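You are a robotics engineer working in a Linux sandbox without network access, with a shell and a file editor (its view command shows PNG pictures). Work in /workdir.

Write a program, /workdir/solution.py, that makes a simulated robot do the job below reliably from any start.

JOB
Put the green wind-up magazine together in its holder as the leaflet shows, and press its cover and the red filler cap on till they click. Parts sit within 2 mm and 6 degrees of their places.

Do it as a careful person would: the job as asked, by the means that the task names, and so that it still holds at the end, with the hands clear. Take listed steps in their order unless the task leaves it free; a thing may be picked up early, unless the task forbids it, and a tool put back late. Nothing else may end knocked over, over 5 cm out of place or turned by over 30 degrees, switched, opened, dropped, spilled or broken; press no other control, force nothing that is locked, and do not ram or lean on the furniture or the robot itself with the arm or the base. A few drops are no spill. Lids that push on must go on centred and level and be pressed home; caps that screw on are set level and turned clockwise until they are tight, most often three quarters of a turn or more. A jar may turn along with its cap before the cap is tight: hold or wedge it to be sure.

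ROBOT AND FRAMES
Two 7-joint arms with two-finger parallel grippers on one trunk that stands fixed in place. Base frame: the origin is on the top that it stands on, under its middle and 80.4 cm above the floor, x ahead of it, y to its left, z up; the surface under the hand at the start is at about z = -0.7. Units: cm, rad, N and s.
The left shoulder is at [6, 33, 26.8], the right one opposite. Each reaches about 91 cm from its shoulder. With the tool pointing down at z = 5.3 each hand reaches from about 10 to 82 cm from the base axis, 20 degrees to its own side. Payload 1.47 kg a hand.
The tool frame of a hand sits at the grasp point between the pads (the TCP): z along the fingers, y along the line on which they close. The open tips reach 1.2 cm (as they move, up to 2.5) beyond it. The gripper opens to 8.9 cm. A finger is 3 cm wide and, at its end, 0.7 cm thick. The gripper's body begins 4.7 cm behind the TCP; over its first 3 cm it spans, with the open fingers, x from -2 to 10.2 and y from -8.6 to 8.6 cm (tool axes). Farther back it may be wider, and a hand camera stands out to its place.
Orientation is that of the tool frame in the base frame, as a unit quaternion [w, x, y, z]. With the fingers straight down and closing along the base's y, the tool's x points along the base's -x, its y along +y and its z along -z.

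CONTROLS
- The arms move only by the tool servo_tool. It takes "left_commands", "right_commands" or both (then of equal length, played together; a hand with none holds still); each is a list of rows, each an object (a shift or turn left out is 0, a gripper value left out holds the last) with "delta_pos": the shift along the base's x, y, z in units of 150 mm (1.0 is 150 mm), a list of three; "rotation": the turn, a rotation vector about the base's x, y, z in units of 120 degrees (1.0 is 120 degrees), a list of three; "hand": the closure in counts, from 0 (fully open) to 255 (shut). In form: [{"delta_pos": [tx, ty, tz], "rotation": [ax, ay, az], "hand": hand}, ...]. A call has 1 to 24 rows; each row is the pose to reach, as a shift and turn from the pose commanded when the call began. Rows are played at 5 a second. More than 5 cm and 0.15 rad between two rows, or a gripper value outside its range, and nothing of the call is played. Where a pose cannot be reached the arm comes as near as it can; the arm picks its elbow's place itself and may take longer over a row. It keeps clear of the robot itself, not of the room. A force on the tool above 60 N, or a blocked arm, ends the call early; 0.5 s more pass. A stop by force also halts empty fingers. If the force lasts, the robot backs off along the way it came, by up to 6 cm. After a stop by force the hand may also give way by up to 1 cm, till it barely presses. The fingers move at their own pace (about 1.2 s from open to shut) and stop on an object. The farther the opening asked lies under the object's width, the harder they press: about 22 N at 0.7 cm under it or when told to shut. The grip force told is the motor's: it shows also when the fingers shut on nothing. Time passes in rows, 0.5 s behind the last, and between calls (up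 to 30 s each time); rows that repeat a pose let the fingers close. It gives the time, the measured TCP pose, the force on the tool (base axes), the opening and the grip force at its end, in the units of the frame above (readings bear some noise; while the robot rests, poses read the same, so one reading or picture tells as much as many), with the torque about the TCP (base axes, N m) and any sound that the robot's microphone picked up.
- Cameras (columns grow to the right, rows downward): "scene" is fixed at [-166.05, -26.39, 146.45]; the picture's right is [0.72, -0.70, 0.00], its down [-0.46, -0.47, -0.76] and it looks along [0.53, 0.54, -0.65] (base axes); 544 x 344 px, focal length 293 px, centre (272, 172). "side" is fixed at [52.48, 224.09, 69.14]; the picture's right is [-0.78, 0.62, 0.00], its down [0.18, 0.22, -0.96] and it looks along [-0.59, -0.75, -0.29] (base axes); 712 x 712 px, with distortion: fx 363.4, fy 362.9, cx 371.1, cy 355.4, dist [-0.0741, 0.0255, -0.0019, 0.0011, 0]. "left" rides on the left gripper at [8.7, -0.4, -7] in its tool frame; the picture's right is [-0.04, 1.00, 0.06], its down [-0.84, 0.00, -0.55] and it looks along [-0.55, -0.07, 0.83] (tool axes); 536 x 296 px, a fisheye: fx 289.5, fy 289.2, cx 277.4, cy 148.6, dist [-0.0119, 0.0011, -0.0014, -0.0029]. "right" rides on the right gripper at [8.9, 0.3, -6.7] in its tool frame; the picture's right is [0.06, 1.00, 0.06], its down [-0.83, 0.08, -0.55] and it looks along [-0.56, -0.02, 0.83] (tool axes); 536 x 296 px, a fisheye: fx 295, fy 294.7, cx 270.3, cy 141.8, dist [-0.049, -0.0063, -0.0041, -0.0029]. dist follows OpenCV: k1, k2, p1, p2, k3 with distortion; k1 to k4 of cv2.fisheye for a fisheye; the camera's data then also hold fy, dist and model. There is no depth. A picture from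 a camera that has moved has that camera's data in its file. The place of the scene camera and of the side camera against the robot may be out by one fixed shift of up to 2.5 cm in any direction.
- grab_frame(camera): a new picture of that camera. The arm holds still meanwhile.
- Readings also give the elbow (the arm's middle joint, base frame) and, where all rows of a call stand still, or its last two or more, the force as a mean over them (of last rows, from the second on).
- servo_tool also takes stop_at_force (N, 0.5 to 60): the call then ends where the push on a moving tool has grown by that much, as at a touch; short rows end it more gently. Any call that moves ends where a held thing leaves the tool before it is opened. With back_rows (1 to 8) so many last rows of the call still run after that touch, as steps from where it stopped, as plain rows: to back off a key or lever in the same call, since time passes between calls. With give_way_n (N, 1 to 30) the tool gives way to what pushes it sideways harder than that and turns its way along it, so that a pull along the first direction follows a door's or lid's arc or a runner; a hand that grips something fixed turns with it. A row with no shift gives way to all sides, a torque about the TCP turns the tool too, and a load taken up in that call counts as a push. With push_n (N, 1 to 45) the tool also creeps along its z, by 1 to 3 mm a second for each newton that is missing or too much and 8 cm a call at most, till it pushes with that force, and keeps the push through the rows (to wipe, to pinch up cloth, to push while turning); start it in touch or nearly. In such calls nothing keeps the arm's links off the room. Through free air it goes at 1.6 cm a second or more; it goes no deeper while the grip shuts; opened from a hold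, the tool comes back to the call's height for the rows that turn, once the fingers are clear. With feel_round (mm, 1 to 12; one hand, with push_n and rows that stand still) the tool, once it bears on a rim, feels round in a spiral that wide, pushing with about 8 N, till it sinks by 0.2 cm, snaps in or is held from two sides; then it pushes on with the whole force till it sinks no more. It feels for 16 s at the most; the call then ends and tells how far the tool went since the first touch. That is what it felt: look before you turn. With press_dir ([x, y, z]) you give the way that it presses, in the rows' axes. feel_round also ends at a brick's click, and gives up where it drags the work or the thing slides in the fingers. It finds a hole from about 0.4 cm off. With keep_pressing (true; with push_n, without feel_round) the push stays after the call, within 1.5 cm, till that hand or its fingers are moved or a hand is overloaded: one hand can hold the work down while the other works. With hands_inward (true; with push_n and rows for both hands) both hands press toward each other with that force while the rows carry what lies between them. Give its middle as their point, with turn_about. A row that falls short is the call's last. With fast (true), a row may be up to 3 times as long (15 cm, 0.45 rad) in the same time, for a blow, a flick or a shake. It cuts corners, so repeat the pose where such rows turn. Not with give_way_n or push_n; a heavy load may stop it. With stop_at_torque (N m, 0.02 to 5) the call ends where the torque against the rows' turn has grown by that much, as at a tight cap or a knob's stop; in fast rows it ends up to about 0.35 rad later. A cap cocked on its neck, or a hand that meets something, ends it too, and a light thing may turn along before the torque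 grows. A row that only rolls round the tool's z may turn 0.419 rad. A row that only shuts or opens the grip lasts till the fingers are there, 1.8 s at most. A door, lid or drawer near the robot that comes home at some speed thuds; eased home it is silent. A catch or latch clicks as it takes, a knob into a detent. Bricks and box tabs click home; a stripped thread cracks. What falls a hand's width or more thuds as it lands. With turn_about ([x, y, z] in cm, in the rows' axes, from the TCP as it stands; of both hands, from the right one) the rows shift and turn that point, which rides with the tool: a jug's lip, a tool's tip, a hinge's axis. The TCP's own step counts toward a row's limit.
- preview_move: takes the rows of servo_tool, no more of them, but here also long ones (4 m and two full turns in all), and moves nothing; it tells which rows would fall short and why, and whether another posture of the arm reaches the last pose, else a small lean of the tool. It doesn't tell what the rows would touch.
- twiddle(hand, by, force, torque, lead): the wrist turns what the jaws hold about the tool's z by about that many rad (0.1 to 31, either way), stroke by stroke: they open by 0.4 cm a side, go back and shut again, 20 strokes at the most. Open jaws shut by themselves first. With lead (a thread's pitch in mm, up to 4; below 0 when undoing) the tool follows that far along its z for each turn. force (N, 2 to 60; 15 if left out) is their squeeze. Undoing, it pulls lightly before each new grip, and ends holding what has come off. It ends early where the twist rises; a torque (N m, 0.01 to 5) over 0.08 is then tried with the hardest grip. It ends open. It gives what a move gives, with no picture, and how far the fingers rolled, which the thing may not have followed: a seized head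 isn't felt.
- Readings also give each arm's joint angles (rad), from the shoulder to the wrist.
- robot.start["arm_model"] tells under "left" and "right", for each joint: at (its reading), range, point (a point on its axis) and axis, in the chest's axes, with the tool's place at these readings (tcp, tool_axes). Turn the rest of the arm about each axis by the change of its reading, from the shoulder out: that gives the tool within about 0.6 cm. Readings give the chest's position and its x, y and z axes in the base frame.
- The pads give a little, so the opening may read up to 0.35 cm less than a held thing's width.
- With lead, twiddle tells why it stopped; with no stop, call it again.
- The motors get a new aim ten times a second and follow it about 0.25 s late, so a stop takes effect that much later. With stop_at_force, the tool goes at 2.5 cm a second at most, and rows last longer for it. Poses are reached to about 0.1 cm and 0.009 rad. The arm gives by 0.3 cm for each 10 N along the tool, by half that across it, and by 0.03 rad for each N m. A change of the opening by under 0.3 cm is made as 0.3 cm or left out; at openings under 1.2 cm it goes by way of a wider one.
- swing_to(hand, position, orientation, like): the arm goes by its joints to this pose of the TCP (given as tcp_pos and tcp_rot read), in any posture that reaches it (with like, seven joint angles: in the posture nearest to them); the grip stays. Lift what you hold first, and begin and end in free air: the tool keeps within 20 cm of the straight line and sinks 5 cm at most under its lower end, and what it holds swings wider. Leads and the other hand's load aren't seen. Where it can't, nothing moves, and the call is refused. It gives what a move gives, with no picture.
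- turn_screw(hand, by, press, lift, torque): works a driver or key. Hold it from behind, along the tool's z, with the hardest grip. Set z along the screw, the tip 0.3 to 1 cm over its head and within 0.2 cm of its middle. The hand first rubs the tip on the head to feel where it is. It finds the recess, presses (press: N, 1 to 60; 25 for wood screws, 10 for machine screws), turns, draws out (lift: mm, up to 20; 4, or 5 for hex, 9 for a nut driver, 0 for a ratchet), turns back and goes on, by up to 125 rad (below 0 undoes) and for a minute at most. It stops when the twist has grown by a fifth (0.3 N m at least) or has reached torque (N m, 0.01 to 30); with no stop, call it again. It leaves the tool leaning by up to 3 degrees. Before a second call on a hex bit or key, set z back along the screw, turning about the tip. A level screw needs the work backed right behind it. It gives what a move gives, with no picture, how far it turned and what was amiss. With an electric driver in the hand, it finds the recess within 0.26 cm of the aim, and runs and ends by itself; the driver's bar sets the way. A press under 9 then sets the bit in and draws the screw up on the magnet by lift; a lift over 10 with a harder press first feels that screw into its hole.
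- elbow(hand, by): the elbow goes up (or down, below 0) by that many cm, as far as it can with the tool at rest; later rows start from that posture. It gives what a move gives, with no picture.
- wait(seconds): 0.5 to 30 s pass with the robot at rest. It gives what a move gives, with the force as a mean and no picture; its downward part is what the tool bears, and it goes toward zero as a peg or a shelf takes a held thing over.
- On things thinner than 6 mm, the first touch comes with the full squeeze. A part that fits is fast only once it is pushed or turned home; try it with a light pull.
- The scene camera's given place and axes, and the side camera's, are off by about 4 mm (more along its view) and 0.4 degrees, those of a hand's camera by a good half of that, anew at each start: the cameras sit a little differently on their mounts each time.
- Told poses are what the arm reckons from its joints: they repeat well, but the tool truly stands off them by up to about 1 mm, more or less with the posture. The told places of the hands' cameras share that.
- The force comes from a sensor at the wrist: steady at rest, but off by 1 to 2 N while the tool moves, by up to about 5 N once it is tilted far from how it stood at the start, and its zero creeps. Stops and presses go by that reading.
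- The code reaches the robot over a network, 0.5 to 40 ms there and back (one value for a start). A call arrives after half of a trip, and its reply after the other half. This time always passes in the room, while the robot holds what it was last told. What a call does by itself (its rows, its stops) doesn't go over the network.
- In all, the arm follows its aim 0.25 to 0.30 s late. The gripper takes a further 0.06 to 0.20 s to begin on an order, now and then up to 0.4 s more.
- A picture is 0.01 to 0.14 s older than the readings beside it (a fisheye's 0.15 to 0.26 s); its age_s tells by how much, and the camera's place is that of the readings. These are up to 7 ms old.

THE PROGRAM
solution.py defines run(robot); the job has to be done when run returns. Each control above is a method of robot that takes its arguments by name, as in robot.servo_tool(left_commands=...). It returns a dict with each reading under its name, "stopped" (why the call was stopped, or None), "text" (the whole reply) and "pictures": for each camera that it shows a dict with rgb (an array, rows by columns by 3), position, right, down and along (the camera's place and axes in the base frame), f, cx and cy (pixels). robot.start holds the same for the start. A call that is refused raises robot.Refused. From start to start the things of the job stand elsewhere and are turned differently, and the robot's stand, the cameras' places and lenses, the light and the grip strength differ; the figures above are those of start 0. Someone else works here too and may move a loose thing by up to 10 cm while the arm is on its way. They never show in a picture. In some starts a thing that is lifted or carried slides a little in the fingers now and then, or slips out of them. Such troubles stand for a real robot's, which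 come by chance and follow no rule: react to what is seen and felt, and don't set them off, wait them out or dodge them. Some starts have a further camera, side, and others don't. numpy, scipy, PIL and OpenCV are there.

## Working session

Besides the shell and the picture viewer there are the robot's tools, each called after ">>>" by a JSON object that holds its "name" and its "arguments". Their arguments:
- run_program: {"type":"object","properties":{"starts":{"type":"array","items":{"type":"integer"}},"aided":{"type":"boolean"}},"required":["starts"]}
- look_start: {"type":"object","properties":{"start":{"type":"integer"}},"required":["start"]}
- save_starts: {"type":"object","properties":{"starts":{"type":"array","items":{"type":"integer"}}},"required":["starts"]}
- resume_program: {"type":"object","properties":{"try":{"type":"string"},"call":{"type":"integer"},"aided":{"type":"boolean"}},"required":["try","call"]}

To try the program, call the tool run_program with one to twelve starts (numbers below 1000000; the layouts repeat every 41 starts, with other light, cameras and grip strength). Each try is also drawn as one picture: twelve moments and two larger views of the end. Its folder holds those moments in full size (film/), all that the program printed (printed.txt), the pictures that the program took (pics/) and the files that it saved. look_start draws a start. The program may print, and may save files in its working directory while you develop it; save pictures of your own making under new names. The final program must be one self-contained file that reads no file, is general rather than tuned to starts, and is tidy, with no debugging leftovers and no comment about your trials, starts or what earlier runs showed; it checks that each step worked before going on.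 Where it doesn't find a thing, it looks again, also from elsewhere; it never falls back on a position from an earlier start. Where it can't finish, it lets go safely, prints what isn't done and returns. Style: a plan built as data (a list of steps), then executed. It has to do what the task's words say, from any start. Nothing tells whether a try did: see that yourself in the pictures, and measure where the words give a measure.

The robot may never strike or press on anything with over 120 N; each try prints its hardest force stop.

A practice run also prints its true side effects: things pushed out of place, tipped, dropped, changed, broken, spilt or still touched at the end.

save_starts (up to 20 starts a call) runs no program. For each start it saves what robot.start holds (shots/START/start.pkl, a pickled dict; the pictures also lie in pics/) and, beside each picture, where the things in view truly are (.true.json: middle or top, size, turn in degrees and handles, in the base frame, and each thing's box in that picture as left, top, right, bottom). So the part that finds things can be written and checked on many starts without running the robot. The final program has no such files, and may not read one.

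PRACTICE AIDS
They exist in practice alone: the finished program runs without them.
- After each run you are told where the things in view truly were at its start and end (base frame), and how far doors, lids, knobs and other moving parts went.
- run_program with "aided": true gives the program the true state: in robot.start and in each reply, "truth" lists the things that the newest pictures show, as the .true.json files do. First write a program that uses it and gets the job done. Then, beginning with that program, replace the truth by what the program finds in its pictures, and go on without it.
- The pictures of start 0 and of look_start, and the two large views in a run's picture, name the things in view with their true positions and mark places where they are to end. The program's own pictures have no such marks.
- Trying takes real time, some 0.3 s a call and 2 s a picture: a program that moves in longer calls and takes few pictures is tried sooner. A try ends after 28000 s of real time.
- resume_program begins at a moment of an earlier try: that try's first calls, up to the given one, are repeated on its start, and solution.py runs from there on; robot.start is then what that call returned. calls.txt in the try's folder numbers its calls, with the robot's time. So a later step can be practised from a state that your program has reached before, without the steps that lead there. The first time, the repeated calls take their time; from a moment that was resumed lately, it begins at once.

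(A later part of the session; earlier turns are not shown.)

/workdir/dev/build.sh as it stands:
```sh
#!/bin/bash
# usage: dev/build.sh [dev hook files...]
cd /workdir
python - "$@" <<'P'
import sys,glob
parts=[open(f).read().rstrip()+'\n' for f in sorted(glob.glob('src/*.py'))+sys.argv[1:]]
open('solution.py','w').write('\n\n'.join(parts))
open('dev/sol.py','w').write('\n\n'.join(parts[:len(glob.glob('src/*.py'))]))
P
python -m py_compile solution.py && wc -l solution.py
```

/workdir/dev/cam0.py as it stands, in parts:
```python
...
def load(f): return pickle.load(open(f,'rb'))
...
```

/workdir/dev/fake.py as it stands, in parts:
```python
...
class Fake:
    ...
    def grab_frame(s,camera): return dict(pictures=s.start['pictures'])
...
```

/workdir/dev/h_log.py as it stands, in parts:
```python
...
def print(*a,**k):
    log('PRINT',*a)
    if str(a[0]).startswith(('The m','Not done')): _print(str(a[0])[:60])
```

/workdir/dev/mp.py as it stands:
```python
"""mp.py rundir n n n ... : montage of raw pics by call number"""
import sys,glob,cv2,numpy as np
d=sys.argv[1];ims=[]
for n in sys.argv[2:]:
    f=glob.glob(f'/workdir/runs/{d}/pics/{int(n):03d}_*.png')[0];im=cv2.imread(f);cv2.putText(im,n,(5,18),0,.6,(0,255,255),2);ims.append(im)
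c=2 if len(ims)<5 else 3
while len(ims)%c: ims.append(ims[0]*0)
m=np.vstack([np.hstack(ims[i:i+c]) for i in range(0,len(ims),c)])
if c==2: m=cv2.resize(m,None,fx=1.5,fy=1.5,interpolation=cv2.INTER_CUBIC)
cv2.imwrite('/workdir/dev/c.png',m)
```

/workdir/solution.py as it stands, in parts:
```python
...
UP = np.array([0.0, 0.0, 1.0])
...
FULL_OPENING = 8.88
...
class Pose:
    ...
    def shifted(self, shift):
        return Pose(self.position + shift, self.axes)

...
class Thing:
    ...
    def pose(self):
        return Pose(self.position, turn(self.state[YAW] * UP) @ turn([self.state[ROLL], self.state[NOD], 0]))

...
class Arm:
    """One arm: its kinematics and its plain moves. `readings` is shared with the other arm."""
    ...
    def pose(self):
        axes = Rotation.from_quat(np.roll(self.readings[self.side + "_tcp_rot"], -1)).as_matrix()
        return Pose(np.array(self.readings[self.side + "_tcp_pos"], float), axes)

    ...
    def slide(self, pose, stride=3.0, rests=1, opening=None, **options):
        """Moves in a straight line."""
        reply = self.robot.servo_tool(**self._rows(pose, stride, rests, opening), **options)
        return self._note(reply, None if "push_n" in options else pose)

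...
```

View /workdir/dev/c.png

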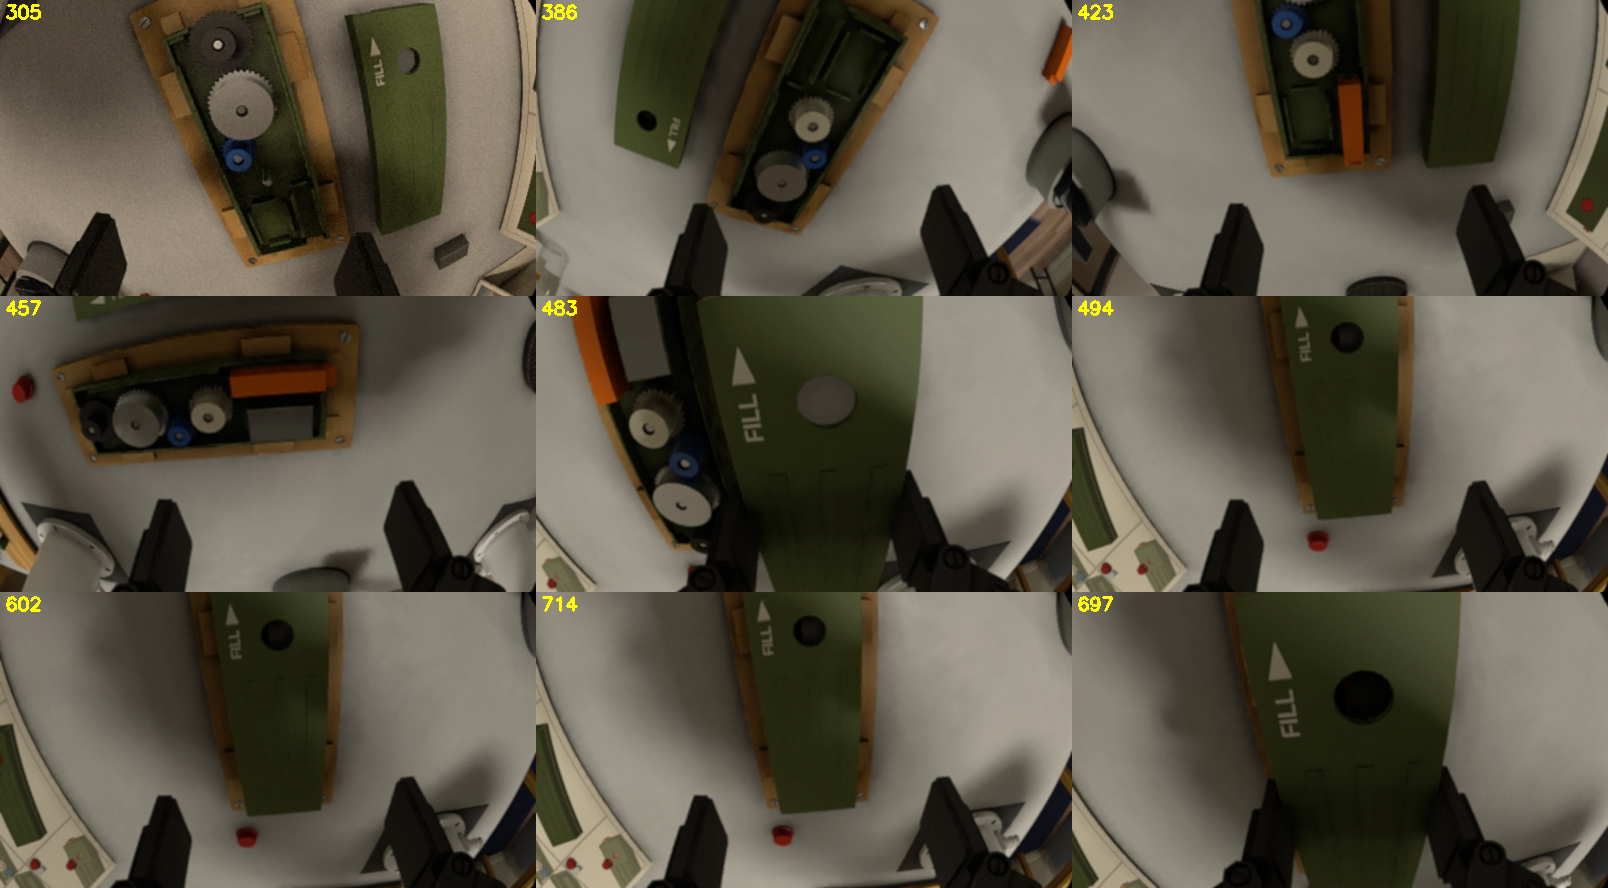

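```bash
cd /workdir; cat > dev/h_probe.py <<'E'
np.set_printoptions(precision=3,suppress=True,linewidth=200)
def run(robot):
    rd=dict(robot.start)
    class R:
        start=dict(robot.start);Refused=robot.Refused
        def __getattr__(s,n): return getattr(robot,n)
    print([k for k in rd if not k.startswith(('left','right'))])
    r=R();p=robot.grab_frame(camera='left');r.start['pictures']=dict(p['pictures'])
    if 'arm_model' not in r.start:
        import pickle,glob;r.start['arm_model']=MODEL
    arm=Arm(r,'left',rd)
    def truth():
        T={}
        for c in('left','scene'):
            for x in robot.grab_frame(camera=c).get('truth') or []: T[x['name']]=x
        for n,x in T.items():
            if any(w in n for w in('green','gear','drum','wheel','tube','ballast')): print('  ',n,x['centre'],x['foot_top_z'],x['yaw'],x['tilt'])
    def show(w): print(w,arm.pose.position,rd['left_contact_force'],rd['left_wrist_torque'],rd.get('heard'),rd['stopped'])
    show('start');truth();z=arm.pose
    for k in range(3):
        arm.slide(arm.aim,rests=12 if k==0 else 23,push_n=45,press_dir=[0,0,-1],keep_pressing=k>0);show('push')
    for k in range(6):
        arm.slide(arm.aim.shifted(-0.08*UP),rests=4);show('more')
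        if arm.clicks: break
    arm.slide(z.shifted(6*UP),1.0,opening=FULL_OPENING);truth()
E
python - <<'E'
import pickle,glob
s=pickle.load(open(glob.glob('/workdir/shots/*/start.pkl')[0],'rb'))
open('/workdir/dev/h_model.py','w').write('MODEL=%r\n'%s['arm_model'])
E
dev/build.sh dev/h_model.py dev/h_probe.py
```

```text
2075 solution.py
```

>>> {"name": "resume_program", "arguments": {"try": "034_start1028", "call": 665, "aided": true}}

```text
start 1028: the program ran to its end; ended at 1153 s after 15 calls; force stops 1, the hardest at 61 N; side effects: none; picture: runs/035_start1028/film.png
truly, at the start (base frame, cm): winding wheel middle [20.5, 6.0, 0.9], turned -92.0 degrees; spring drum middle [46.7, 2.1, 0.9], turned 48.0 degrees; idler gear middle [38.2, 22.9, 0.9], turned -133.0 degrees; feed gear middle [45.1, 32.1, 0.9], turned 102.0 degrees; orange feed tube middle [11.8, -6.4, 0.9], turned 101.0 degrees; ballast weight middle [45.9, -4.9, 0.9], turned 13.0 degrees; green magazine cover middle [38.3, 11.1, 0.7], turned 95.0 degrees; red filler cap middle [29.9, 28.0, 0.7], turned -109.0 degrees; yellow pellet bottle middle [52.9, 53.1, 7.0], turned 120.0 degrees; magazine leaflet middle [62.0, 17.3, 13.9], turned -83.0 degrees; pen pot middle [35.2, -20.5, 5.0], turned -74.0 degrees; green magazine shell middle [27.7, 12.1, 1.9], turned -84.0 degrees; brass thumb nut middle [32.1, -34.5, 5.3], turned -84.0 degrees
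truly, at the end (base frame, cm): winding wheel middle [27.0, 19.4, 2.1], turned -101.0 degrees; spring drum middle [27.4, 15.6, 2.1], turned -28.0 degrees; idler gear middle [26.5, 12.7, 2.1], turned -145.0 degrees; feed gear middle [27.9, 10.7, 2.1], turned -34.0 degrees; orange feed tube middle [30.2, 5.8, 2.1], turned -84.0 degrees; ballast weight middle [27.4, 6.3, 2.1], turned -84.0 degrees; green magazine cover middle [27.8, 12.0, 2.9], turned -84.0 degrees; red filler cap middle [29.9, 28.0, 0.7], turned -109.0 degrees; green magazine shell middle [27.7, 12.0, 1.9], turned -84.0 degrees; magazine leaflet middle [62.0, 17.3, 13.9], turned -83.0 degrees; pen pot middle [35.2, -20.5, 5.0], turned -74.0 degrees; wooden roof middle [9.7, 49.9, 2.1], turned -3.0 degrees
['stopped', 'text', 't', 'chest position', 'chest axes', 'stopped in row 16 (left hand)', 'truth', 'pictures', 'arm_model']
start [27.64 12.    6.19] [0.5, 0.2, 0.6] [-0.01, 0.1, 0.0] None stopped in row 16 (left hand): the force on the tool changed by as much as was asked; the commanded pose now lies on the row's line, as far along as the tool got
   winding wheel [27.0, 19.4, 2.1] [1.2, 3.0] -101.0 0
   spring drum [27.4, 15.6, 2.1] [1.2, 3.0] -28.0 0
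   idler gear [26.5, 12.7, 2.1] [1.2, 3.0] -145.0 0
   feed gear [27.9, 10.6, 2.1] [1.2, 3.0] -34.0 0
   orange feed tube [30.2, 5.9, 2.1] [1.2, 3.1] -84.0 1
   ballast weight [27.4, 6.3, 2.1] [1.2, 3.0] -84.0 0
   green magazine cover [27.7, 12.0, 2.9] [2.0, 3.9] -84.0 1
   green magazine shell [27.7, 12.0, 1.9] [0.9, 2.9] -84.0 0
push [27.67 12.04  6.05] [-11.3, 14.1, 44.0] [0.04, 0.3, -0.01] None None
push [27.68 12.04  6.05] [-11.2, 14.3, 44.0] [0.02, 0.31, -0.02] None None
push [27.68 12.04  6.05] [-11.4, 14.1, 43.9] [0.04, 0.29, -0.03] None None
more [27.68 12.03  6.04] [-12.0, 15.1, 46.4] [0.04, 0.32, -0.03] None None
more [27.68 12.03  6.04] [-12.7, 16.2, 49.4] [0.03, 0.36, -0.02] None None
more [27.68 12.03  6.04] [-13.5, 17.1, 52.1] [0.05, 0.37, -0.03] None None
more [27.68 12.03  6.04] [-13.7, 17.0, 51.9] [0.06, 0.35, -0.02] None None
more [27.71 11.98  6.11] [-0.5, 0.2, 4.1] [0.03, 0.04, -0.02] None stopped in row 2 (left hand): the force on the tool passed its limit at 61 N (the readings are from after the stop); the commanded pose is now the measured one
more [27.71 11.97  6.09] [-1.3, 1.5, 6.9] [0.07, 0.09, -0.03] None None
   winding wheel [27.0, 19.4, 2.1] [1.2, 3.0] -101.0 0
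   spring drum [27.4, 15.6, 2.1] [1.2, 3.0] -28.0 0
   idler gear [26.5, 12.7, 2.1] [1.2, 3.0] -145.0 0
   feed gear [27.9, 10.7, 2.1] [1.2, 3.0] -34.0 0
   orange feed tube [30.2, 5.8, 2.1] [1.2, 3.1] -84.0 1
   ballast weight [27.4, 6.3, 2.1] [1.2, 3.0] -84.0 0
   green magazine cover [27.8, 12.0, 2.9] [2.0, 3.9] -84.0 1
   green magazine shell [27.7, 12.0, 1.9] [0.9, 2.9] -84.0 0
```

```bash
cd /workdir; cat src/c_shapes.py; python dev/mp.py 034_start1028 407 411 423 457; dev/build.sh dev/h_log.py
```

```text
# ---------------------------------------------------------------- the kit

ROUND = 24


@dataclass(eq=False)
class Shape:
    """Solids at the kit's nominal size; the first is the one that is gripped."""
    name: str
    solids: list
    tint: tuple = None     # weights of the log colours that set it off from its ground
    spacing: float = 0.15  # of the points on its edges
    colour: tuple = None   # ranges of log red/green, green/blue and brightness, less those of the bench
    turns: int = ROUND     # in how many evenly spaced turns about the vertical it is the same

    @property
    def top(self):
        return self.solids[0].high[2]

    @property
    def tilts(self):
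        """The turns about its x axis in which it can lie."""
        body = self.solids[0]
        if self.turns == ROUND:
            disc = self.solids[1]
            return 0, np.pi / 2 + np.arctan2(disc.radius - body.radius, self.top - disc.high[2]), np.pi
        return (0,) if body.high[1] > self.top else np.pi / 2 * np.arange(4 // self.turns)


def gear(hub, disc):
    return [Cylinder(hub, (0.57, 1.875)), Cylinder(disc, (0, 0.57)), *[Cylinder(0.295, (z, z)) for z in (0, 1.875)]]


CORNERS = list(product((-1, 1), (-1, 1)))
PINS = [(-7.119, 0), (-3.483, 0), (-0.761, -1.144), (1.341, 0)]
FILLER_HOLE = (5.19, -0.19)
PLATE = 0.89  # the holder's thickness
FLOOR, BED, RIM, LIP, PIN_TOP = 0.25, 0.33, 1.06, 1.28, 2.08  # heights in the shell; the parts stand at BED

HOLDER = Shape("holder", [
    Box((-10.68, 10.68), (-4.513, 4.513), (-PLATE, 0)),
    *[Box((3.5 * i, 6.45 * i), (2.97 * j, 4.015 * j), (0, 0.55)) for i, j in CORNERS],
    *[Box((8.54 * i, 9.58 * i), (1.58 * j, 2.76 * j), (0, 0.3)) for i, j in CORNERS],
    *[Cylinder(0.336, (0, 0.175), (9.808 * i, 3.733 * j)) for i, j in CORNERS]], (1, -0.3, -0.7), 0.35)
SHELL = Shape("shell", [
    Box((-8.47, 8.47), (-2.89, 2.89), (0, FLOOR)),
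    *[Box((-8.47, 8.47), (2.65 * j, 2.89 * j), (0, RIM)) for j in (-1, 1)],
    *[Box((-8.47, -8.23), (1.35 * j, 2.89 * j), (0, RIM)) for j in (-1, 1)],
    Box((8.23, 8.47), (-2.89, 1.06), (0, RIM)), Box((8.0, 8.14), (-2.4, 0.6), (0, LIP)),
    Box((-6.8, 2.2), (2.46, 2.6), (0, LIP)), Box((-6.8, 7.6), (-2.6, -2.46), (0, LIP)),
    Box((3.42, 7.6), (0.9, 1.1), (0, 0.88)), Box((3.42, 7.6), (2.4, 2.6), (0, 0.88)),
    Box((3.9, 7.1), (0.3, 0.5), (0, 0.88)), Box((3.9, 7.1), (-2.22, -2.03), (0, 0.88)),
    Box((3.33, 3.53), (-1.65, -0.05), (0, 0.88)), Box((7.43, 7.65), (-1.65, -0.05), (0, 0.88)),
    *[Cylinder(0.2, (PIN_TOP, PIN_TOP), pin) for pin in PINS]], (-1.6, 1.6, 0), 0.3, turns=1)
GREY = (-0.15, 0.15), (-0.25, 0.3)
DRUM = Shape("spring drum", gear(1.648, 1.92), colour=(*GREY, (-0.8, 0.8)))
WHEEL = Shape("winding wheel", gear(0.85, 1.72), colour=(*GREY, (-2.0, -0.5)))
IDLER = Shape("idler gear", gear(0.71, 1.02), (-0.7, 0, 0.7), colour=((-1.3, -0.05), (-1.6, -0.22), (-1.6, 0.4)))
FEED = Shape("feed gear", gear(1.0, 1.33), colour=(*GREY, (-0.6, 0.8)))
TUBE = Shape("orange feed tube", [Box((-2.93, 2.26), (-0.6, 0.6), (0.15, 1.875)),
                                  Box((2.2, 2.92), (-0.555, 0.555), (0.15, 1.36))],
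             (0.7, 0, -0.7), colour=((0.2, 1.1), (0.35, 2.5), (-0.9, 0.5)), turns=1)
BALLAST = Shape("ballast weight", [Box((-1.9, 1.9), (-1.085, 1.085), (0.15, 1.875))],
                colour=(*GREY, (-1.1, 0.8)), turns=2)
COVER = Shape("green magazine cover", [Box((-8.47, 8.47), (-2.88, 2.88), (0, 1.6)), Cylinder(0.824, (1.6, 1.6), FILLER_HOLE)],
              (-0.3, 1.5, -1.2), 0.25, colour=((-0.4, 0.0), (0.15, 1.0), (-1.0, 0.1)), turns=1)
CAP = Shape("red filler cap", [Cylinder(0.905, (0.6, 1.6)), Cylinder(1.134, (0.36, 0.6)), Cylinder(0.78, (0, 0.36))],
            (0.7, -0.7, 0), colour=((0.45, 2.5), (-1.2, 0.9), (-1.8, 0.2)))
FINGER_TIPS = Shape("finger tips", [Cylinder(1.0, (0, 1))])

X, Y, Z, YAW, SCALE, STRETCH, ROLL, NOD = range(8)


class Thing:
    """A shape at a place. SCALE is the size of its ground plan and STRETCH that of its height."""

    def __init__(self, shape, position, yaw=0.0, size=(1.0, 1.0), merit=0.0):
        self.shape, self.state = shape, np.r_[position, yaw, size, 0.0, 0.0]
        self.merit = merit  # how clearly it was sighted

    @property
    def position(self):
        return self.state[:3].copy()

    @property
    def size(self):
        return self.state[[SCALE, STRETCH]]

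    @property
    def pose(self):
        return Pose(self.position, turn(self.state[YAW] * UP) @ turn([self.state[ROLL], self.state[NOD], 0]))

    @property
    def middle(self):
        return self.world(self.shape.top / 2 * UP)

    @property
    def tilt(self):
        return float(abs(wrap(np.hypot(*self.state[ROLL:]))))

    @property
    def toppled(self):
        return self.tilt > 0.6

    def moved_to(self, pose):
        _, _, z, w = Rotation.from_matrix(pose.axes).as_quat()
        moved = Thing(self.shape, pose.position, wrap(2 * np.arctan2(z, w)), self.size)
        moved.state[ROLL:] = turn_between(np.eye(3), moved.pose.axes.T @ pose.axes)[:2]
        return moved

    def underside(self):
        return self.world(self.edges(self.position - 500 * UP)[:, 0])[:, 2].min(initial=self.state[Z])

    def world(self, points):
        return self.pose.world(points * self.size[[0, 0, 1]])

    def local(self, points):
        return self.pose.local(points) / self.size[[0, 0, 1]]

    def edges(self, eye, spacing=None):
        eye = self.local(eye)
        return np.concatenate([solid.edges(eye, spacing or self.shape.spacing) for solid in self.shape.solids])

    def hides(self, points, eye, grow=-0.015):
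        points, eye = self.local(points), self.local(eye)
        return np.any([solid.hides(points, eye, grow) for solid in self.shape.solids], axis=0)

    def covers(self, point, grow=0.2):
        """Whether the point lies within its ground plan."""
        return self.hides(point[None] - 10 * UP, point + 10 * UP, grow)[0]

    def spheres(self):
        """Its upper edges, as spheres of no radius."""
        points = self.world(self.edges(self.position + 500 * UP, 0.7)[:, 0])
        return np.c_[points, np.zeros(len(points))]

    def free(self, doubt, *indices):
        """Unknowns for `fit`."""
        return [(self.state, index, doubt) for index in indices]
2115 solution.py
```

View /workdir/dev/c.png

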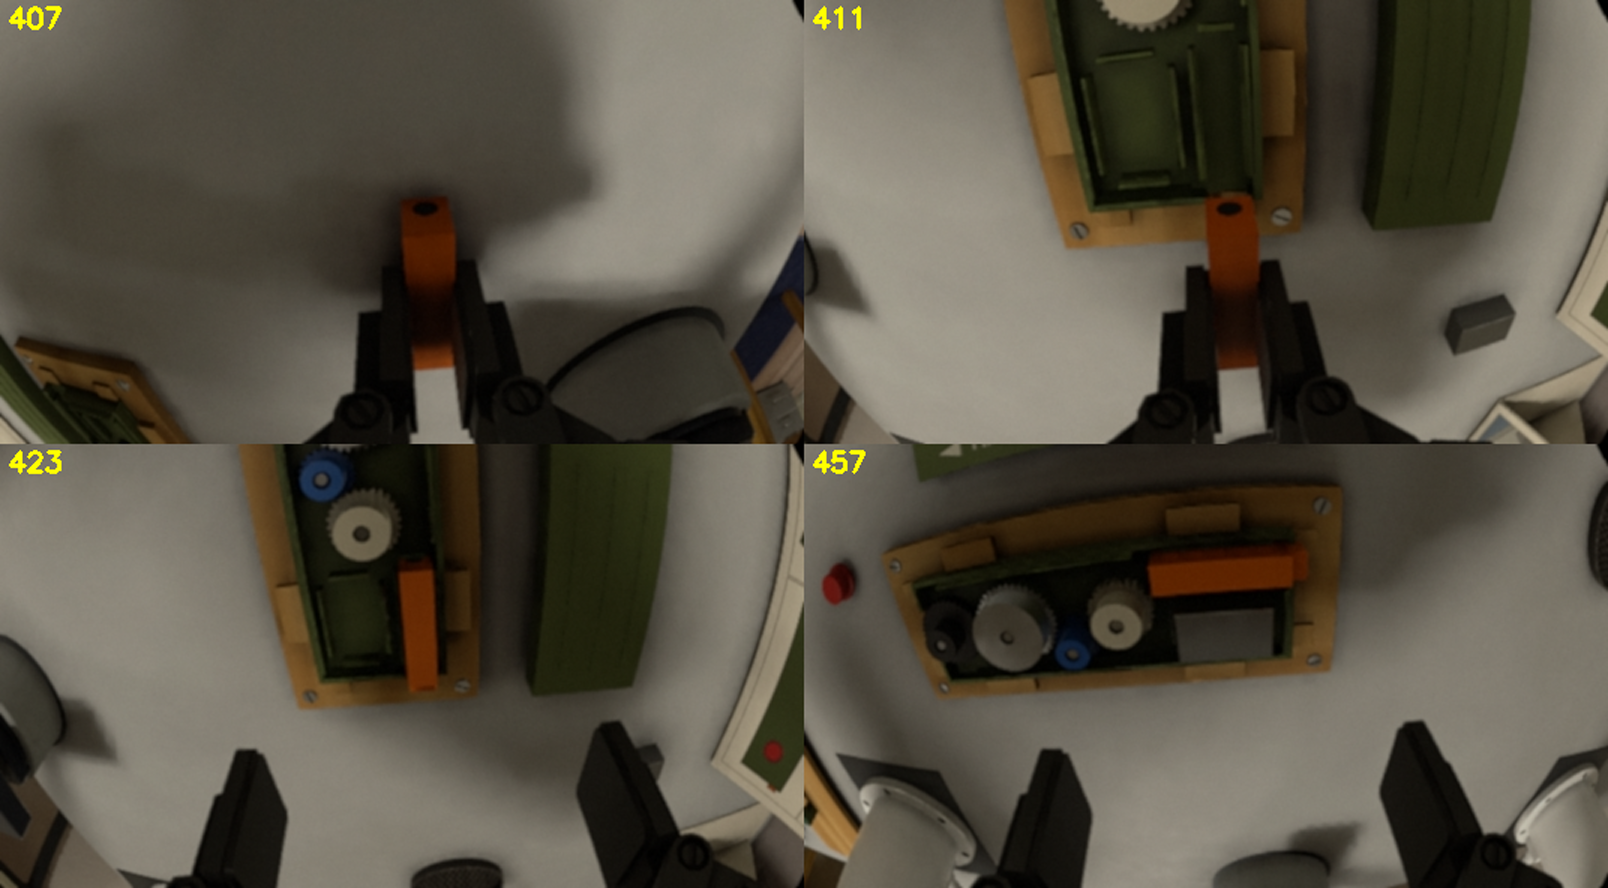

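```bash
cd /workdir && cat > dev/t70.py <<'E'
import glob,re,numpy as np
for f in sorted(glob.glob('/workdir/runs/0[23][0-9]_*/log.txt')):
    if f.split('/')[3][:3]<'024': continue
    L=open(f).read().split('\n');on=False
    for i,l in enumerate(L):
        if l.startswith('====='): on='tube' in l
        if on and l.startswith('lower insert') and "stop_at_force': 3.5" in L[i+1] and 'lower' not in L[i+2]:
            g=lambda s:[np.array([float(x) for x in re.findall(r'-?[\d.]+',b)]) for b in re.findall(r'\[[^\]]*\]',s)[:2]]
            (p0,f0),(p1,f1)=g(L[i-1]),g(L[i+1])
            m=next((x for x in L[i:i+20] if x.startswith('measure seat') or x.startswith('support check_seated')),'')
            r=next((x for x in L[i:i+24] if x.startswith('RESULT')),'')
            print(f.split('/')[3].replace('_start',':'),'%.2f'%np.hypot(*(p1-p0)[:2]),'dz%.2f'%(p1-p0)[2],'F%.0f/%.0f'%(np.linalg.norm(f0),np.linalg.norm(f1)),'S' if 'stopped' in L[i+1] else '-',r[12:17],end=' | ')
E
python dev/t70.py
```

```text
024:246 0.08 dz0.01 F1/1 S 0.08, | 024:258 0.15 dz0.01 F1/1 S 0.01, | 024:264 0.05 dz0.00 F1/1 S -0.01 | 024:267 0.13 dz-0.01 F1/0 S 0.03, | 024:269 0.22 dz0.04 F1/1 S -0.02 | 024:271 0.09 dz0.00 F1/1 S 0.00, | 024:272 0.24 dz0.00 F0/1 S 0.01, | 024:274 0.16 dz0.01 F0/1 S -0.02 | 024:282 0.13 dz0.00 F0/1 S 0.08, | 024:284 0.10 dz-0.02 F0/1 S -0.03 | 024:285 0.14 dz0.00 F1/1 S -0.02 | 024:286 0.15 dz0.03 F0/1 S 0.08, | 025:288 0.20 dz0.00 F1/0 S 0.02, | 025:289 0.21 dz-0.01 F0/1 S -0.02 | 025:290 0.09 dz0.00 F1/1 S 0.03, | 025:291 0.16 dz0.01 F0/1 S 0.04, | 025:292 0.14 dz-0.01 F1/0 S -0.01 | 025:293 0.24 dz0.02 F1/1 S 0.04, | 025:294 0.11 dz-0.02 F0/1 S -0.02 | 025:295 0.14 dz0.02 F0/1 S -0.03 | 025:296 0.09 dz-0.01 F1/1 S 0.10, | 025:298 0.14 dz0.01 F1/0 S 0.07, | 025:300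 0.17 dz0.03 F1/1 S 0.06, | 026:301 0.12 dz0.01 F1/1 S -0.02 | 026:302 0.11 dz-0.01 F1/1 S 0.02, | 026:304 0.17 dz0.00 F0/0 S -0.10 | 026:306 0.22 dz0.02 F1/1 S 0.05, | 026:307 0.51 dz-0.03 F0/0 -  | 026:307 0.57 dz-0.05 F0/0 -  | 026:307 0.55 dz0.01 F1/1 -  | 026:307 0.53 dz-0.01 F0/1 -  | 026:307 0.55 dz-0.02 F1/1 -  | 026:307 0.51 dz-0.01 F1/0 -  | 026:307 0.57 dz-0.02 F1/0 -  | 026:307 0.51 dz0.01 F1/0 -  | 026:307 0.49 dz-0.01 F1/0 -  | 026:309 0.16 dz-0.01 F0/1 S -0.09 | 026:311 0.08 dz0.01 F1/1 S 0.10, | 026:314 0.04 dz-0.02 F1/1 S 0.02, | 026:316 0.11 dz-0.01 F1/0 S 0.06, | 026:317 0.08 dz0.00 F1/1 S 0.09, | 026:318 0.04 dz0.01 F1/1 S -0.00 | 027:319 0.15 dz0.05 F1/1 S 0.11, | 027:320 0.05 dz0.00 F0/1 S 0.04, | 027:322 0.12 dz0.00 F0/1 S 0.01, | 028:319 0.12 dz0.00 F1/2 S 0.08, | 028:320 0.16 dz0.01 F1/1 S 0.00, | 028:321 0.15 dz-0.01 F0/1 S 0.10, | 030:1005 0.16 dz0.01 F1/1 S -0.02 | 030:1007 0.20 dz0.05 F1/1 S 0.07, | 030:1008 0.18 dz0.05 F1/0 S -0.03 | 030:1010 0.13 dz0.02 F1/1 S -0.03 | 030:1011 0.19 dz0.00 F1/1 S -0.00 | 032:1012 0.04 dz0.00 F1/1 S 0.12, | 033:1003 0.10 dz0.03 F1/1 S 0.01, | 033:1008 0.17 dz0.02 F1/1 S -0.01 | 033:1009 0.10 dz0.01 F1/1 S 0.03, | 033:1012 0.10 dz-0.02 F1/1 S 0.02, | 033:1017 0.10 dz0.03 F1/1 S 0.03, | 
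```

>>> {"name": "run_program", "arguments": {"starts": [1028,1024,1027,1030], "aided": true}}

```text
start 1028: the program ran to its end; ended at 797 s after 497 calls; force stops 0; side effects: none; picture: runs/036_start1028/film.png
truly, at the start (base frame, cm): winding wheel middle [20.5, 6.0, 0.9], turned -92.0 degrees; spring drum middle [46.7, 2.1, 0.9], turned 48.0 degrees; idler gear middle [38.2, 22.9, 0.9], turned -133.0 degrees; feed gear middle [45.1, 32.1, 0.9], turned 102.0 degrees; orange feed tube middle [11.8, -6.4, 0.9], turned 101.0 degrees; ballast weight middle [45.9, -4.9, 0.9], turned 13.0 degrees; green magazine cover middle [38.3, 11.1, 0.7], turned 95.0 degrees; red filler cap middle [29.9, 28.0, 0.7], turned -109.0 degrees; yellow pellet bottle middle [52.9, 53.1, 7.0], turned 120.0 degrees; magazine leaflet middle [62.0, 17.3, 13.9], turned -83.0 degrees; pen pot middle [35.2, -20.5, 5.0], turned -74.0 degrees; green magazine shell middle [27.7, 12.1, 1.9], turned -84.0 degrees; brass thumb nut middle [32.1, -34.5, 5.3], turned -84.0 degrees
truly, at the end (base frame, cm): winding wheel middle [26.9, 19.5, 2.1], turned -86.0 degrees; spring drum middle [27.3, 15.7, 2.1], turned -62.0 degrees; idler gear middle [26.4, 12.7, 2.1], turned -144.0 degrees; feed gear middle [27.8, 10.7, 2.1], turned 109.0 degrees; orange feed tube middle [30.2, 6.2, 2.1], turned -84.0 degrees; ballast weight middle [27.4, 6.3, 2.1], turned -84.0 degrees; green magazine cover middle [27.7, 12.1, 2.7], turned -84.0 degrees; red filler cap middle [28.1, 6.8, 4.1], turned -118.0 degrees
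The magazine is assembled.

start 1024: the program ran to its end; ended at 867 s after 545 calls; force stops 0; side effects: none; picture: runs/036_start1024/film.png
truly, at the start (base frame, cm): winding wheel middle [46.4, 12.7, 0.6], turned -153.0 degrees; spring drum middle [32.1, 20.0, 0.6], turned -13.0 degrees; idler gear middle [26.8, -18.2, 0.6], turned 95.0 degrees; feed gear middle [36.6, 3.1, 0.6], turned -81.0 degrees; orange feed tube middle [15.3, -12.1, 0.6], turned 59.0 degrees; ballast weight middle [16.6, 4.6, 0.6], turned -100.0 degrees; green magazine cover middle [22.6, 31.3, 0.4], turned 173.0 degrees; red filler cap middle [13.7, 16.6, 0.4], turned -115.0 degrees; yellow pellet bottle middle [44.2, -7.7, 6.9], turned 124.0 degrees; magazine leaflet middle [65.1, -0.4, 14.3], turned -88.0 degrees; green magazine shell middle [28.5, -0.6, 1.5], turned -87.0 degrees; pen pot middle [52.7, 38.1, 4.8], turned 59.0 degrees
truly, at the end (base frame, cm): winding wheel middle [28.0, 7.0, 1.7], turned -135.0 degrees; spring drum middle [28.2, 3.2, 1.7], turned -27.0 degrees; idler gear middle [27.1, 0.3, 1.7], turned 33.0 degrees; feed gear middle [28.5, -1.9, 1.7], turned -29.0 degrees; orange feed tube middle [30.6, -6.6, 1.7], turned -87.0 degrees; ballast weight middle [27.8, -6.3, 1.7], turned -87.0 degrees; green magazine cover middle [28.4, -0.5, 2.3], turned -87.0 degrees; red filler cap middle [28.5, -6.0, 3.5], turned 157.0 degrees
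The magazine is assembled.

start 1027: the program ran to its end; ended at 811 s after 484 calls; force stops 0; side effects: none; picture: runs/036_start1027/film.png
truly, at the start (base frame, cm): winding wheel middle [42.9, 14.5, 0.7], turned -38.0 degrees; spring drum middle [18.8, 36.5, 0.7], turned -145.0 degrees; idler gear middle [47.5, 11.2, 0.7], turned -176.0 degrees; feed gear middle [36.6, 37.3, 0.7], turned -159.0 degrees; orange feed tube middle [21.0, -3.6, 0.7], turned 145.0 degrees; ballast weight middle [15.5, 12.7, 0.7], turned -11.0 degrees; green magazine cover middle [35.7, -5.5, 0.6], turned 179.0 degrees; red filler cap middle [16.9, 19.5, 0.6], turned -131.0 degrees; magazine leaflet middle [62.5, 9.9, 13.3], turned -94.0 degrees; green magazine shell middle [31.1, 18.3, 1.7], turned -95.0 degrees; brass thumb nut middle [26.9, -27.0, 4.9], turned -95.0 degrees; loader leaflet middle [61.0, -36.4, 13.3], turned -95.0 degrees; black crank middle [26.7, -34.6, 5.5], turned -95.0 degrees; grey loader cover middle [26.8, -33.5, 3.7], turned -95.0 degrees; blue loader body middle [26.7, -34.1, 3.3], turned -95.0 degrees; wooden roof middle [18.1, 57.3, 1.8], turned 20.0 degrees
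truly, at the end (base frame, cm): winding wheel middle [31.7, 25.2, 1.9], turned -26.0 degrees; spring drum middle [31.4, 21.7, 1.9], turned 97.0 degrees; idler gear middle [30.1, 19.1, 1.9], turned 177.0 degrees; feed gear middle [31.0, 17.0, 1.9], turned 165.0 degrees; orange feed tube middle [32.3, 12.4, 1.9], turned -95.0 degrees; ballast weight middle [29.8, 13.0, 1.9], turned -95.0 degrees; green magazine cover middle [31.1, 18.2, 2.5], turned -95.0 degrees; red filler cap middle [30.5, 13.2, 3.7], turned 59.0 degrees
The magazine is assembled.

start 1030: the program ran to its end; ended at 718 s after 452 calls; force stops 0; side effects: none; picture: runs/036_start1030/film.png
truly, at the start (base frame, cm): winding wheel middle [15.7, 14.1, 0.2], turned -59.0 degrees; spring drum middle [30.8, 36.4, 0.2], turned 67.0 degrees; idler gear middle [41.1, 17.6, 0.2], turned -144.0 degrees; feed gear middle [18.4, 1.7, 0.2], turned 179.0 degrees; orange feed tube middle [17.3, 7.9, 0.2], turned -34.0 degrees; ballast weight middle [43.7, 0.8, 0.2], turned -150.0 degrees; green magazine cover middle [37.3, -14.2, 0.1], turned 90.0 degrees; red filler cap middle [40.4, 25.1, 0.0], turned -22.0 degrees; pen pot middle [44.2, 37.1, 4.5], turned 38.0 degrees; magazine leaflet middle [65.0, 14.8, 13.4], turned -91.0 degrees; green magazine shell middle [28.1, 9.3, 1.2], turned -94.0 degrees; yellow pellet bottle middle [40.4, -42.4, 6.6], turned -122.0 degrees; wooden roof middle [19.8, 52.0, 1.5], turned 5.0 degrees
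truly, at the end (base frame, cm): winding wheel middle [28.6, 16.6, 1.4], turned -77.0 degrees; spring drum middle [28.4, 12.9, 1.4], turned 154.0 degrees; idler gear middle [27.0, 10.2, 1.4], turned -131.0 degrees; feed gear middle [28.0, 7.9, 1.4], turned 176.0 degrees; orange feed tube middle [29.5, 3.1, 1.4], turned -93.0 degrees; ballast weight middle [26.9, 3.7, 1.4], turned -93.0 degrees; green magazine cover middle [28.1, 9.3, 2.0], turned -94.0 degrees; red filler cap middle [27.6, 4.0, 3.3], turned -69.0 degrees
The magazine is assembled.
```

```bash
cd /workdir; paste <(grep grab_frame runs/034_start1028/calls.txt | cut -d' ' -f1) <(ls runs/034_start1028/pics | grep png | grep -v ^000) | grep -E "411|423|457|483|494"; cat > dev/h_probe.py <<'E'
def run(robot):
    T={}
    for c in('left','scene'):
        for x in robot.grab_frame(camera=c).get('truth') or []: T[x['name']]=x
    for n,x in T.items():
        if any(w in n for w in('shell','tube')): print('  ',n,x['centre'],x['foot_top_z'],x['yaw'],x['tilt'])
E
cp dev/h_probe.py solution.py; python dev/rep.py 036 | cut -c1-300; dev/dg 036_start1024 "===== lay the cover" 60 | cut -c1-200
```

```text
369	411_left.png
380	423_left.png
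413	457_left.png
438	483_left.png
448	494_left.png
483	530_left.png
1027(L2) calls 481 t 811.0 cpu 75 MB 256 relays 3 ref 3 | re is no way to carry drum. drum is not where it was seen. weight -0.16,0.09,0.08 yaw 0 The magazine is assembled.
1028(L3) calls 497 t 797.2 cpu 61 MB 252 relays 2 ref 0 | tube is not where it was seen. slide0.40 The magazine is assembled.
1030(L5) calls 451 t 717.8 cpu 40 MB 252 relays 2 ref 1 | drum is not where it was seen. The magazine is assembled.
1024(L40) calls 543 t 866.9 cpu 48 MB 241 relays 1 ref 2 | idler 0.12,0.14,0.06 something lies where cover was to go. Setting it down: something lies where green magazix2 SLIP Setting it down: cover is not in th on+0.67 on+0.75 on+0.70 on+0.35 on+0.39 on+0.59 on+0.45 on+0.34 cover did not go in. The
===== lay the cover on #333|@060 mv left F 0.5 p-0.48 |@062 pick -0.00|put_down 2.40|! something lies where was to go.|put_down 2.06|! something lies where was to go.|put_down 2.05|! something lies wh
```

>>> {"name": "resume_program", "arguments": {"try": "034_start1028", "call": 380, "aided": true}}

```text
start 1028: the program ran to its end; ended at 636 s after 2 calls; force stops 0; side effects: none; picture: runs/037_start1028/film.png
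truly, at the start (base frame, cm): winding wheel middle [20.5, 6.0, 0.9], turned -92.0 degrees; spring drum middle [46.7, 2.1, 0.9], turned 48.0 degrees; idler gear middle [38.2, 22.9, 0.9], turned -133.0 degrees; feed gear middle [45.1, 32.1, 0.9], turned 102.0 degrees; orange feed tube middle [11.8, -6.4, 0.9], turned 101.0 degrees; ballast weight middle [45.9, -4.9, 0.9], turned 13.0 degrees; green magazine cover middle [38.3, 11.1, 0.7], turned 95.0 degrees; red filler cap middle [29.9, 28.0, 0.7], turned -109.0 degrees; yellow pellet bottle middle [52.9, 53.1, 7.0], turned 120.0 degrees; magazine leaflet middle [62.0, 17.3, 13.9], turned -83.0 degrees; pen pot middle [35.2, -20.5, 5.0], turned -74.0 degrees; green magazine shell middle [27.7, 12.1, 1.9], turned -84.0 degrees; brass thumb nut middle [32.1, -34.5, 5.3], turned -84.0 degrees
truly, at the end (base frame, cm): winding wheel middle [27.0, 19.5, 2.1], turned -100.0 degrees; spring drum middle [27.4, 15.7, 2.1], turned -28.0 degrees; idler gear middle [26.5, 12.8, 2.1], turned -144.0 degrees; feed gear middle [27.9, 10.7, 2.1], turned -34.0 degrees; orange feed tube middle [30.2, 6.2, 2.1], turned -84.0 degrees; ballast weight middle [45.9, -4.9, 0.9], turned 13.0 degrees; green magazine cover middle [38.3, 11.1, 0.7], turned 95.0 degrees; green magazine shell middle [27.7, 12.1, 1.9], turned -84.0 degrees; pen pot middle [35.2, -20.5, 5.0], turned -74.0 degrees; magazine leaflet middle [62.0, 17.3, 13.9], turned -83.0 degrees; brass thumb nut middle [32.1, -34.5, 5.3], turned -84.0 degrees
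   orange feed tube [30.2, 6.2, 2.1] [1.2, 3.0] -84.0 0
   green magazine shell [27.7, 12.1, 1.9] [0.9, 2.9] -84.0 0
```

```bash
cd /workdir && awk '/===== lay the cover/,/===== press the cover/' runs/036_start1024/log.txt | grep -v "^support\|^route\|^find_part" | sed "s/{'stopped.*/STOP/; s/green magazine //g; s/'stop_at_force'/f/" | cut -c1-130 | head -75
```

```text
===== lay the cover on #333
  #334 t525.6 swing l [37.67, 13.38, 15.38] F [-0.4, -0.5, -0.4] w 8.88 0.1  
  #335 t529.1 swing l [27.87, 31.01, 19.74] F [-0.1, -0.1, -0.1] w 8.88 0.0  
  #337 pic 059_cover
  #338 t533.2 swing l [35.17, 30.21, 18.23] F [-0.5, -0.5, -0.3] w 8.88 0.1  
  #339 t535.9 swing l [25.59, 27.08, 16.68] F [-0.2, -0.4, -0.3] w 8.88 0.0  
  #341 pic 060_cover
best_move cover left seat=False room 0.5 pitch -0.48  (0.6s)
  #342 t539.2 servo l [25.61, 27.09, 16.7] F [0.0, -0.5, -0.3] w 7.48 0.1  
  #343 t540.4 swing l [27.44, 29.59, 13.55] F [-0.3, -0.5, -0.3] w 7.48 0.0  
  #344 t541.5 swing l [29.0, 30.53, 10.35] F [0.4, -0.1, -0.3] w 7.48 0.1  
  #346 pic 061_cover
  #347 t546.0 servo l [26.08, 30.88, 5.04] F [0.1, 0.2, -0.2] w 7.48 0.0 {f: 6} 
  #349 pic 062_cover
  #350 t548.3 servo l [25.66, 30.96, 4.23] F [0.1, 0.6, 0.1] w 7.48 0.1 {f: 6} 
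  #351 t551.8 servo l [24.69, 31.0, 2.45] F [0.1, 0.3, 0.0] w 7.48 0.2 {f: 3.5} 
lower pick -0.00 xy [-0.017 -0.041] (0.0s)
  #352 t553.6 servo l [24.71, 31.0, 2.46] F [0.2, 0.2, 0.4] w 6.08 27.6  
  #353 t555.1 servo l [24.63, 31.03, 6.32] F [-0.6, 0.5, -4.1] w 6.08 27.5  
  #354 t556.4 swing l [28.84, 21.65, 6.41] F [0.7, -0.3, -1.1] w 6.08 27.6  
  #355 t558.7 servo l [28.85, 21.68, 5.05] F [1.2, 0.0, -0.1] w 6.08 26.9 {f: 3.5} STOP
  #356 t560.1 servo l [28.88, 21.68, 4.87] F [0.7, 0.3, -1.1] w 6.08 27.6 {f: 3.5} STOP
lower put_down 2.40 xy [ 0.043 -0.028] (0.0s)
PRINT Trying to lay the cover on: something lies where the cover was to go.
  #357 t561.2 servo l [28.82, 21.67, 6.53] F [1.0, 0.3, -1.0] w 6.08 27.4  
  #358 t562.0 swing l [28.86, 21.69, 6.46] F [1.2, 0.1, -0.6] w 6.08 26.9  
  #359 t564.7 servo l [28.89, 21.68, 4.78] F [1.2, 0.2, -0.4] w 6.08 27.4 {f: 3.5} STOP
  #360 t566.2 servo l [28.85, 21.71, 4.53] F [1.1, 0.4, -0.6] w 6.08 27.0 {f: 3.5} STOP
lower put_down 2.06 xy [0.013 0.002] (0.0s)
PRINT Setting it down: something lies where the cover was to go.
  #361 t567.5 swing l [28.98, 19.3, 6.48] F [0.2, 0.1, 0.1] w 6.08 27.7  
  #362 t570.2 servo l [29.09, 19.22, 4.79] F [-0.2, 0.1, 0.1] w 6.08 27.4 {f: 3.5} STOP
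  #363 t571.6 servo l [29.04, 19.28, 4.52] F [-0.1, 0.0, -0.3] w 6.08 27.6 {f: 3.5} STOP
lower put_down 2.05 xy [0.057 0.008] (0.0s)
PRINT Setting it down: something lies where the cover was to go.
  #364 t572.6 swing l [29.29, 20.54, 6.54] F [0.7, 0.3, -0.1] w 6.04 0.2  
  #365 t573.1 servo l [29.31, 20.45, 6.31] F [0.7, 0.1, 0.1] w 4.48 1.1 {f: 3.5} STOP
lower put_down 3.84 xy [ 0.016 -0.063] (0.0s)
PRINT Setting it down: the cover is not in the fingers.
  #366 t574.4 servo l [29.3, 20.42, 10.76] F [0.4, 0.7, -0.6] w 0.0 21.8  
  #367 t576.2 swing l [39.35, 25.3, 13.73] F [-0.2, -0.3, -0.1] w 0.0 22.1  
  #368 t578.3 swing l [40.68, 19.05, 16.77] F [0.6, -0.5, -0.4] w 0.0 22.8  
  #369 t580.2 swing l [31.65, 22.2, 19.78] F [0.3, 0.5, 0.0] w 0.0 22.2  
  #370 t582.5 servo l [31.6, 22.24, 19.78] F [1.1, 0.3, -0.1] w 8.88 0.0  
  #372 pic 063_cover
  #373 t590.5 swing l [29.55, 15.93, 27.74] F [-1.5, -0.2, 0.3] w 8.88 0.1  
  #375 pic 064_cover
  #376 t593.3 swing l [32.87, 18.15, 19.58] F [-0.6, -0.6, -0.1] w 8.88 0.1  
  #377 t594.9 swing l [28.43, 20.3, 11.45] F [-0.1, -0.2, -0.2] w 8.88 0.1  
  #379 pic 065_cover
  #380 t598.5 swing l [27.22, 21.93, 11.46] F [0.0, -0.3, -0.4] w 8.88 0.1  
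  #382 pic 066_cover
  #383 t604.6 swing l [25.96, 19.84, 11.42] F [-0.2, -0.4, -0.2] w 8.88 0.1  
  #385 pic 067_cover
best_lie 5v 0.85 d0 tilt 0 z -0.0 true -0.01,-0.03,0.02 yaw 0 (8s)
  #386 t615.5 swing l [26.11, 19.39, 10.78] F [-0.6, -0.4, -0.2] w 8.88 0.1  
  #388 pic 068_cover
best_move cover right seat=True room 2.8 pitch 0.00  (0.0s)
  #389 t618.3 servo r [7.98, -58.93, 55.94] F [-0.6, -0.7, 0.0] w 7.48 0.0  
  #390 t620.1 swing l [30.38, 40.84, 33.43] F [0.0, -0.6, -0.5] w 8.88 0.0  
  #391 t621.9 swing l [15.46, 57.23, 56.1] F [0.2, -0.8, -0.6] w 8.88 0.1  
  #392 t624.4 swing r [21.86, -50.13, 44.74] F [-0.6, -0.8, 0.0] w 7.48 0.1  
  #393 t625.9 swing r [32.43, -36.98, 33.49] F [-0.7, -0.2, -0.2] w 7.48 0.0  
  #394 t627.3 swing r [39.73, -13.46, 22.21] F [-0.8, -0.3, 0.1] w 7.48 0.0  
  #395 t628.9 swing r [27.0, 20.48, 11.07] F [-0.2, -0.2, 0.0] w 7.48 0.1  
  #397 pic 069_cover
  #398 t633.4 servo r [27.03, 20.41, 5.0] F [-0.4, -0.1, -0.3] w 7.48 0.1 {f: 6} 
  #400 pic 070_cover
  #401 t635.7 servo r [26.96, 20.43, 4.03] F [-0.9, -0.7, 0.2] w 7.48 0.1 {f: 6} 
  #402 t639.2 servo r [26.94, 20.44, 2.06] F [-0.6, -0.5, 0.2] w 7.48 0.1 {f: 3.5} 
lower pick 0.03 xy [-0.033 -0.032] (0.0s)
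  #403 t641.0 servo r [26.94, 20.44, 2.09] F [-0.5, -0.5, 0.5] w 6.12 27.5  
  #405 pic 071_cover
measure_grip [-0.031  0.013  0.058] w 0.02 (0.0s)
  #406 t643.8 servo r [26.97, 20.41, 6.08] F [-0.2, -0.4, -0.4] w 6.12 26.9  
```

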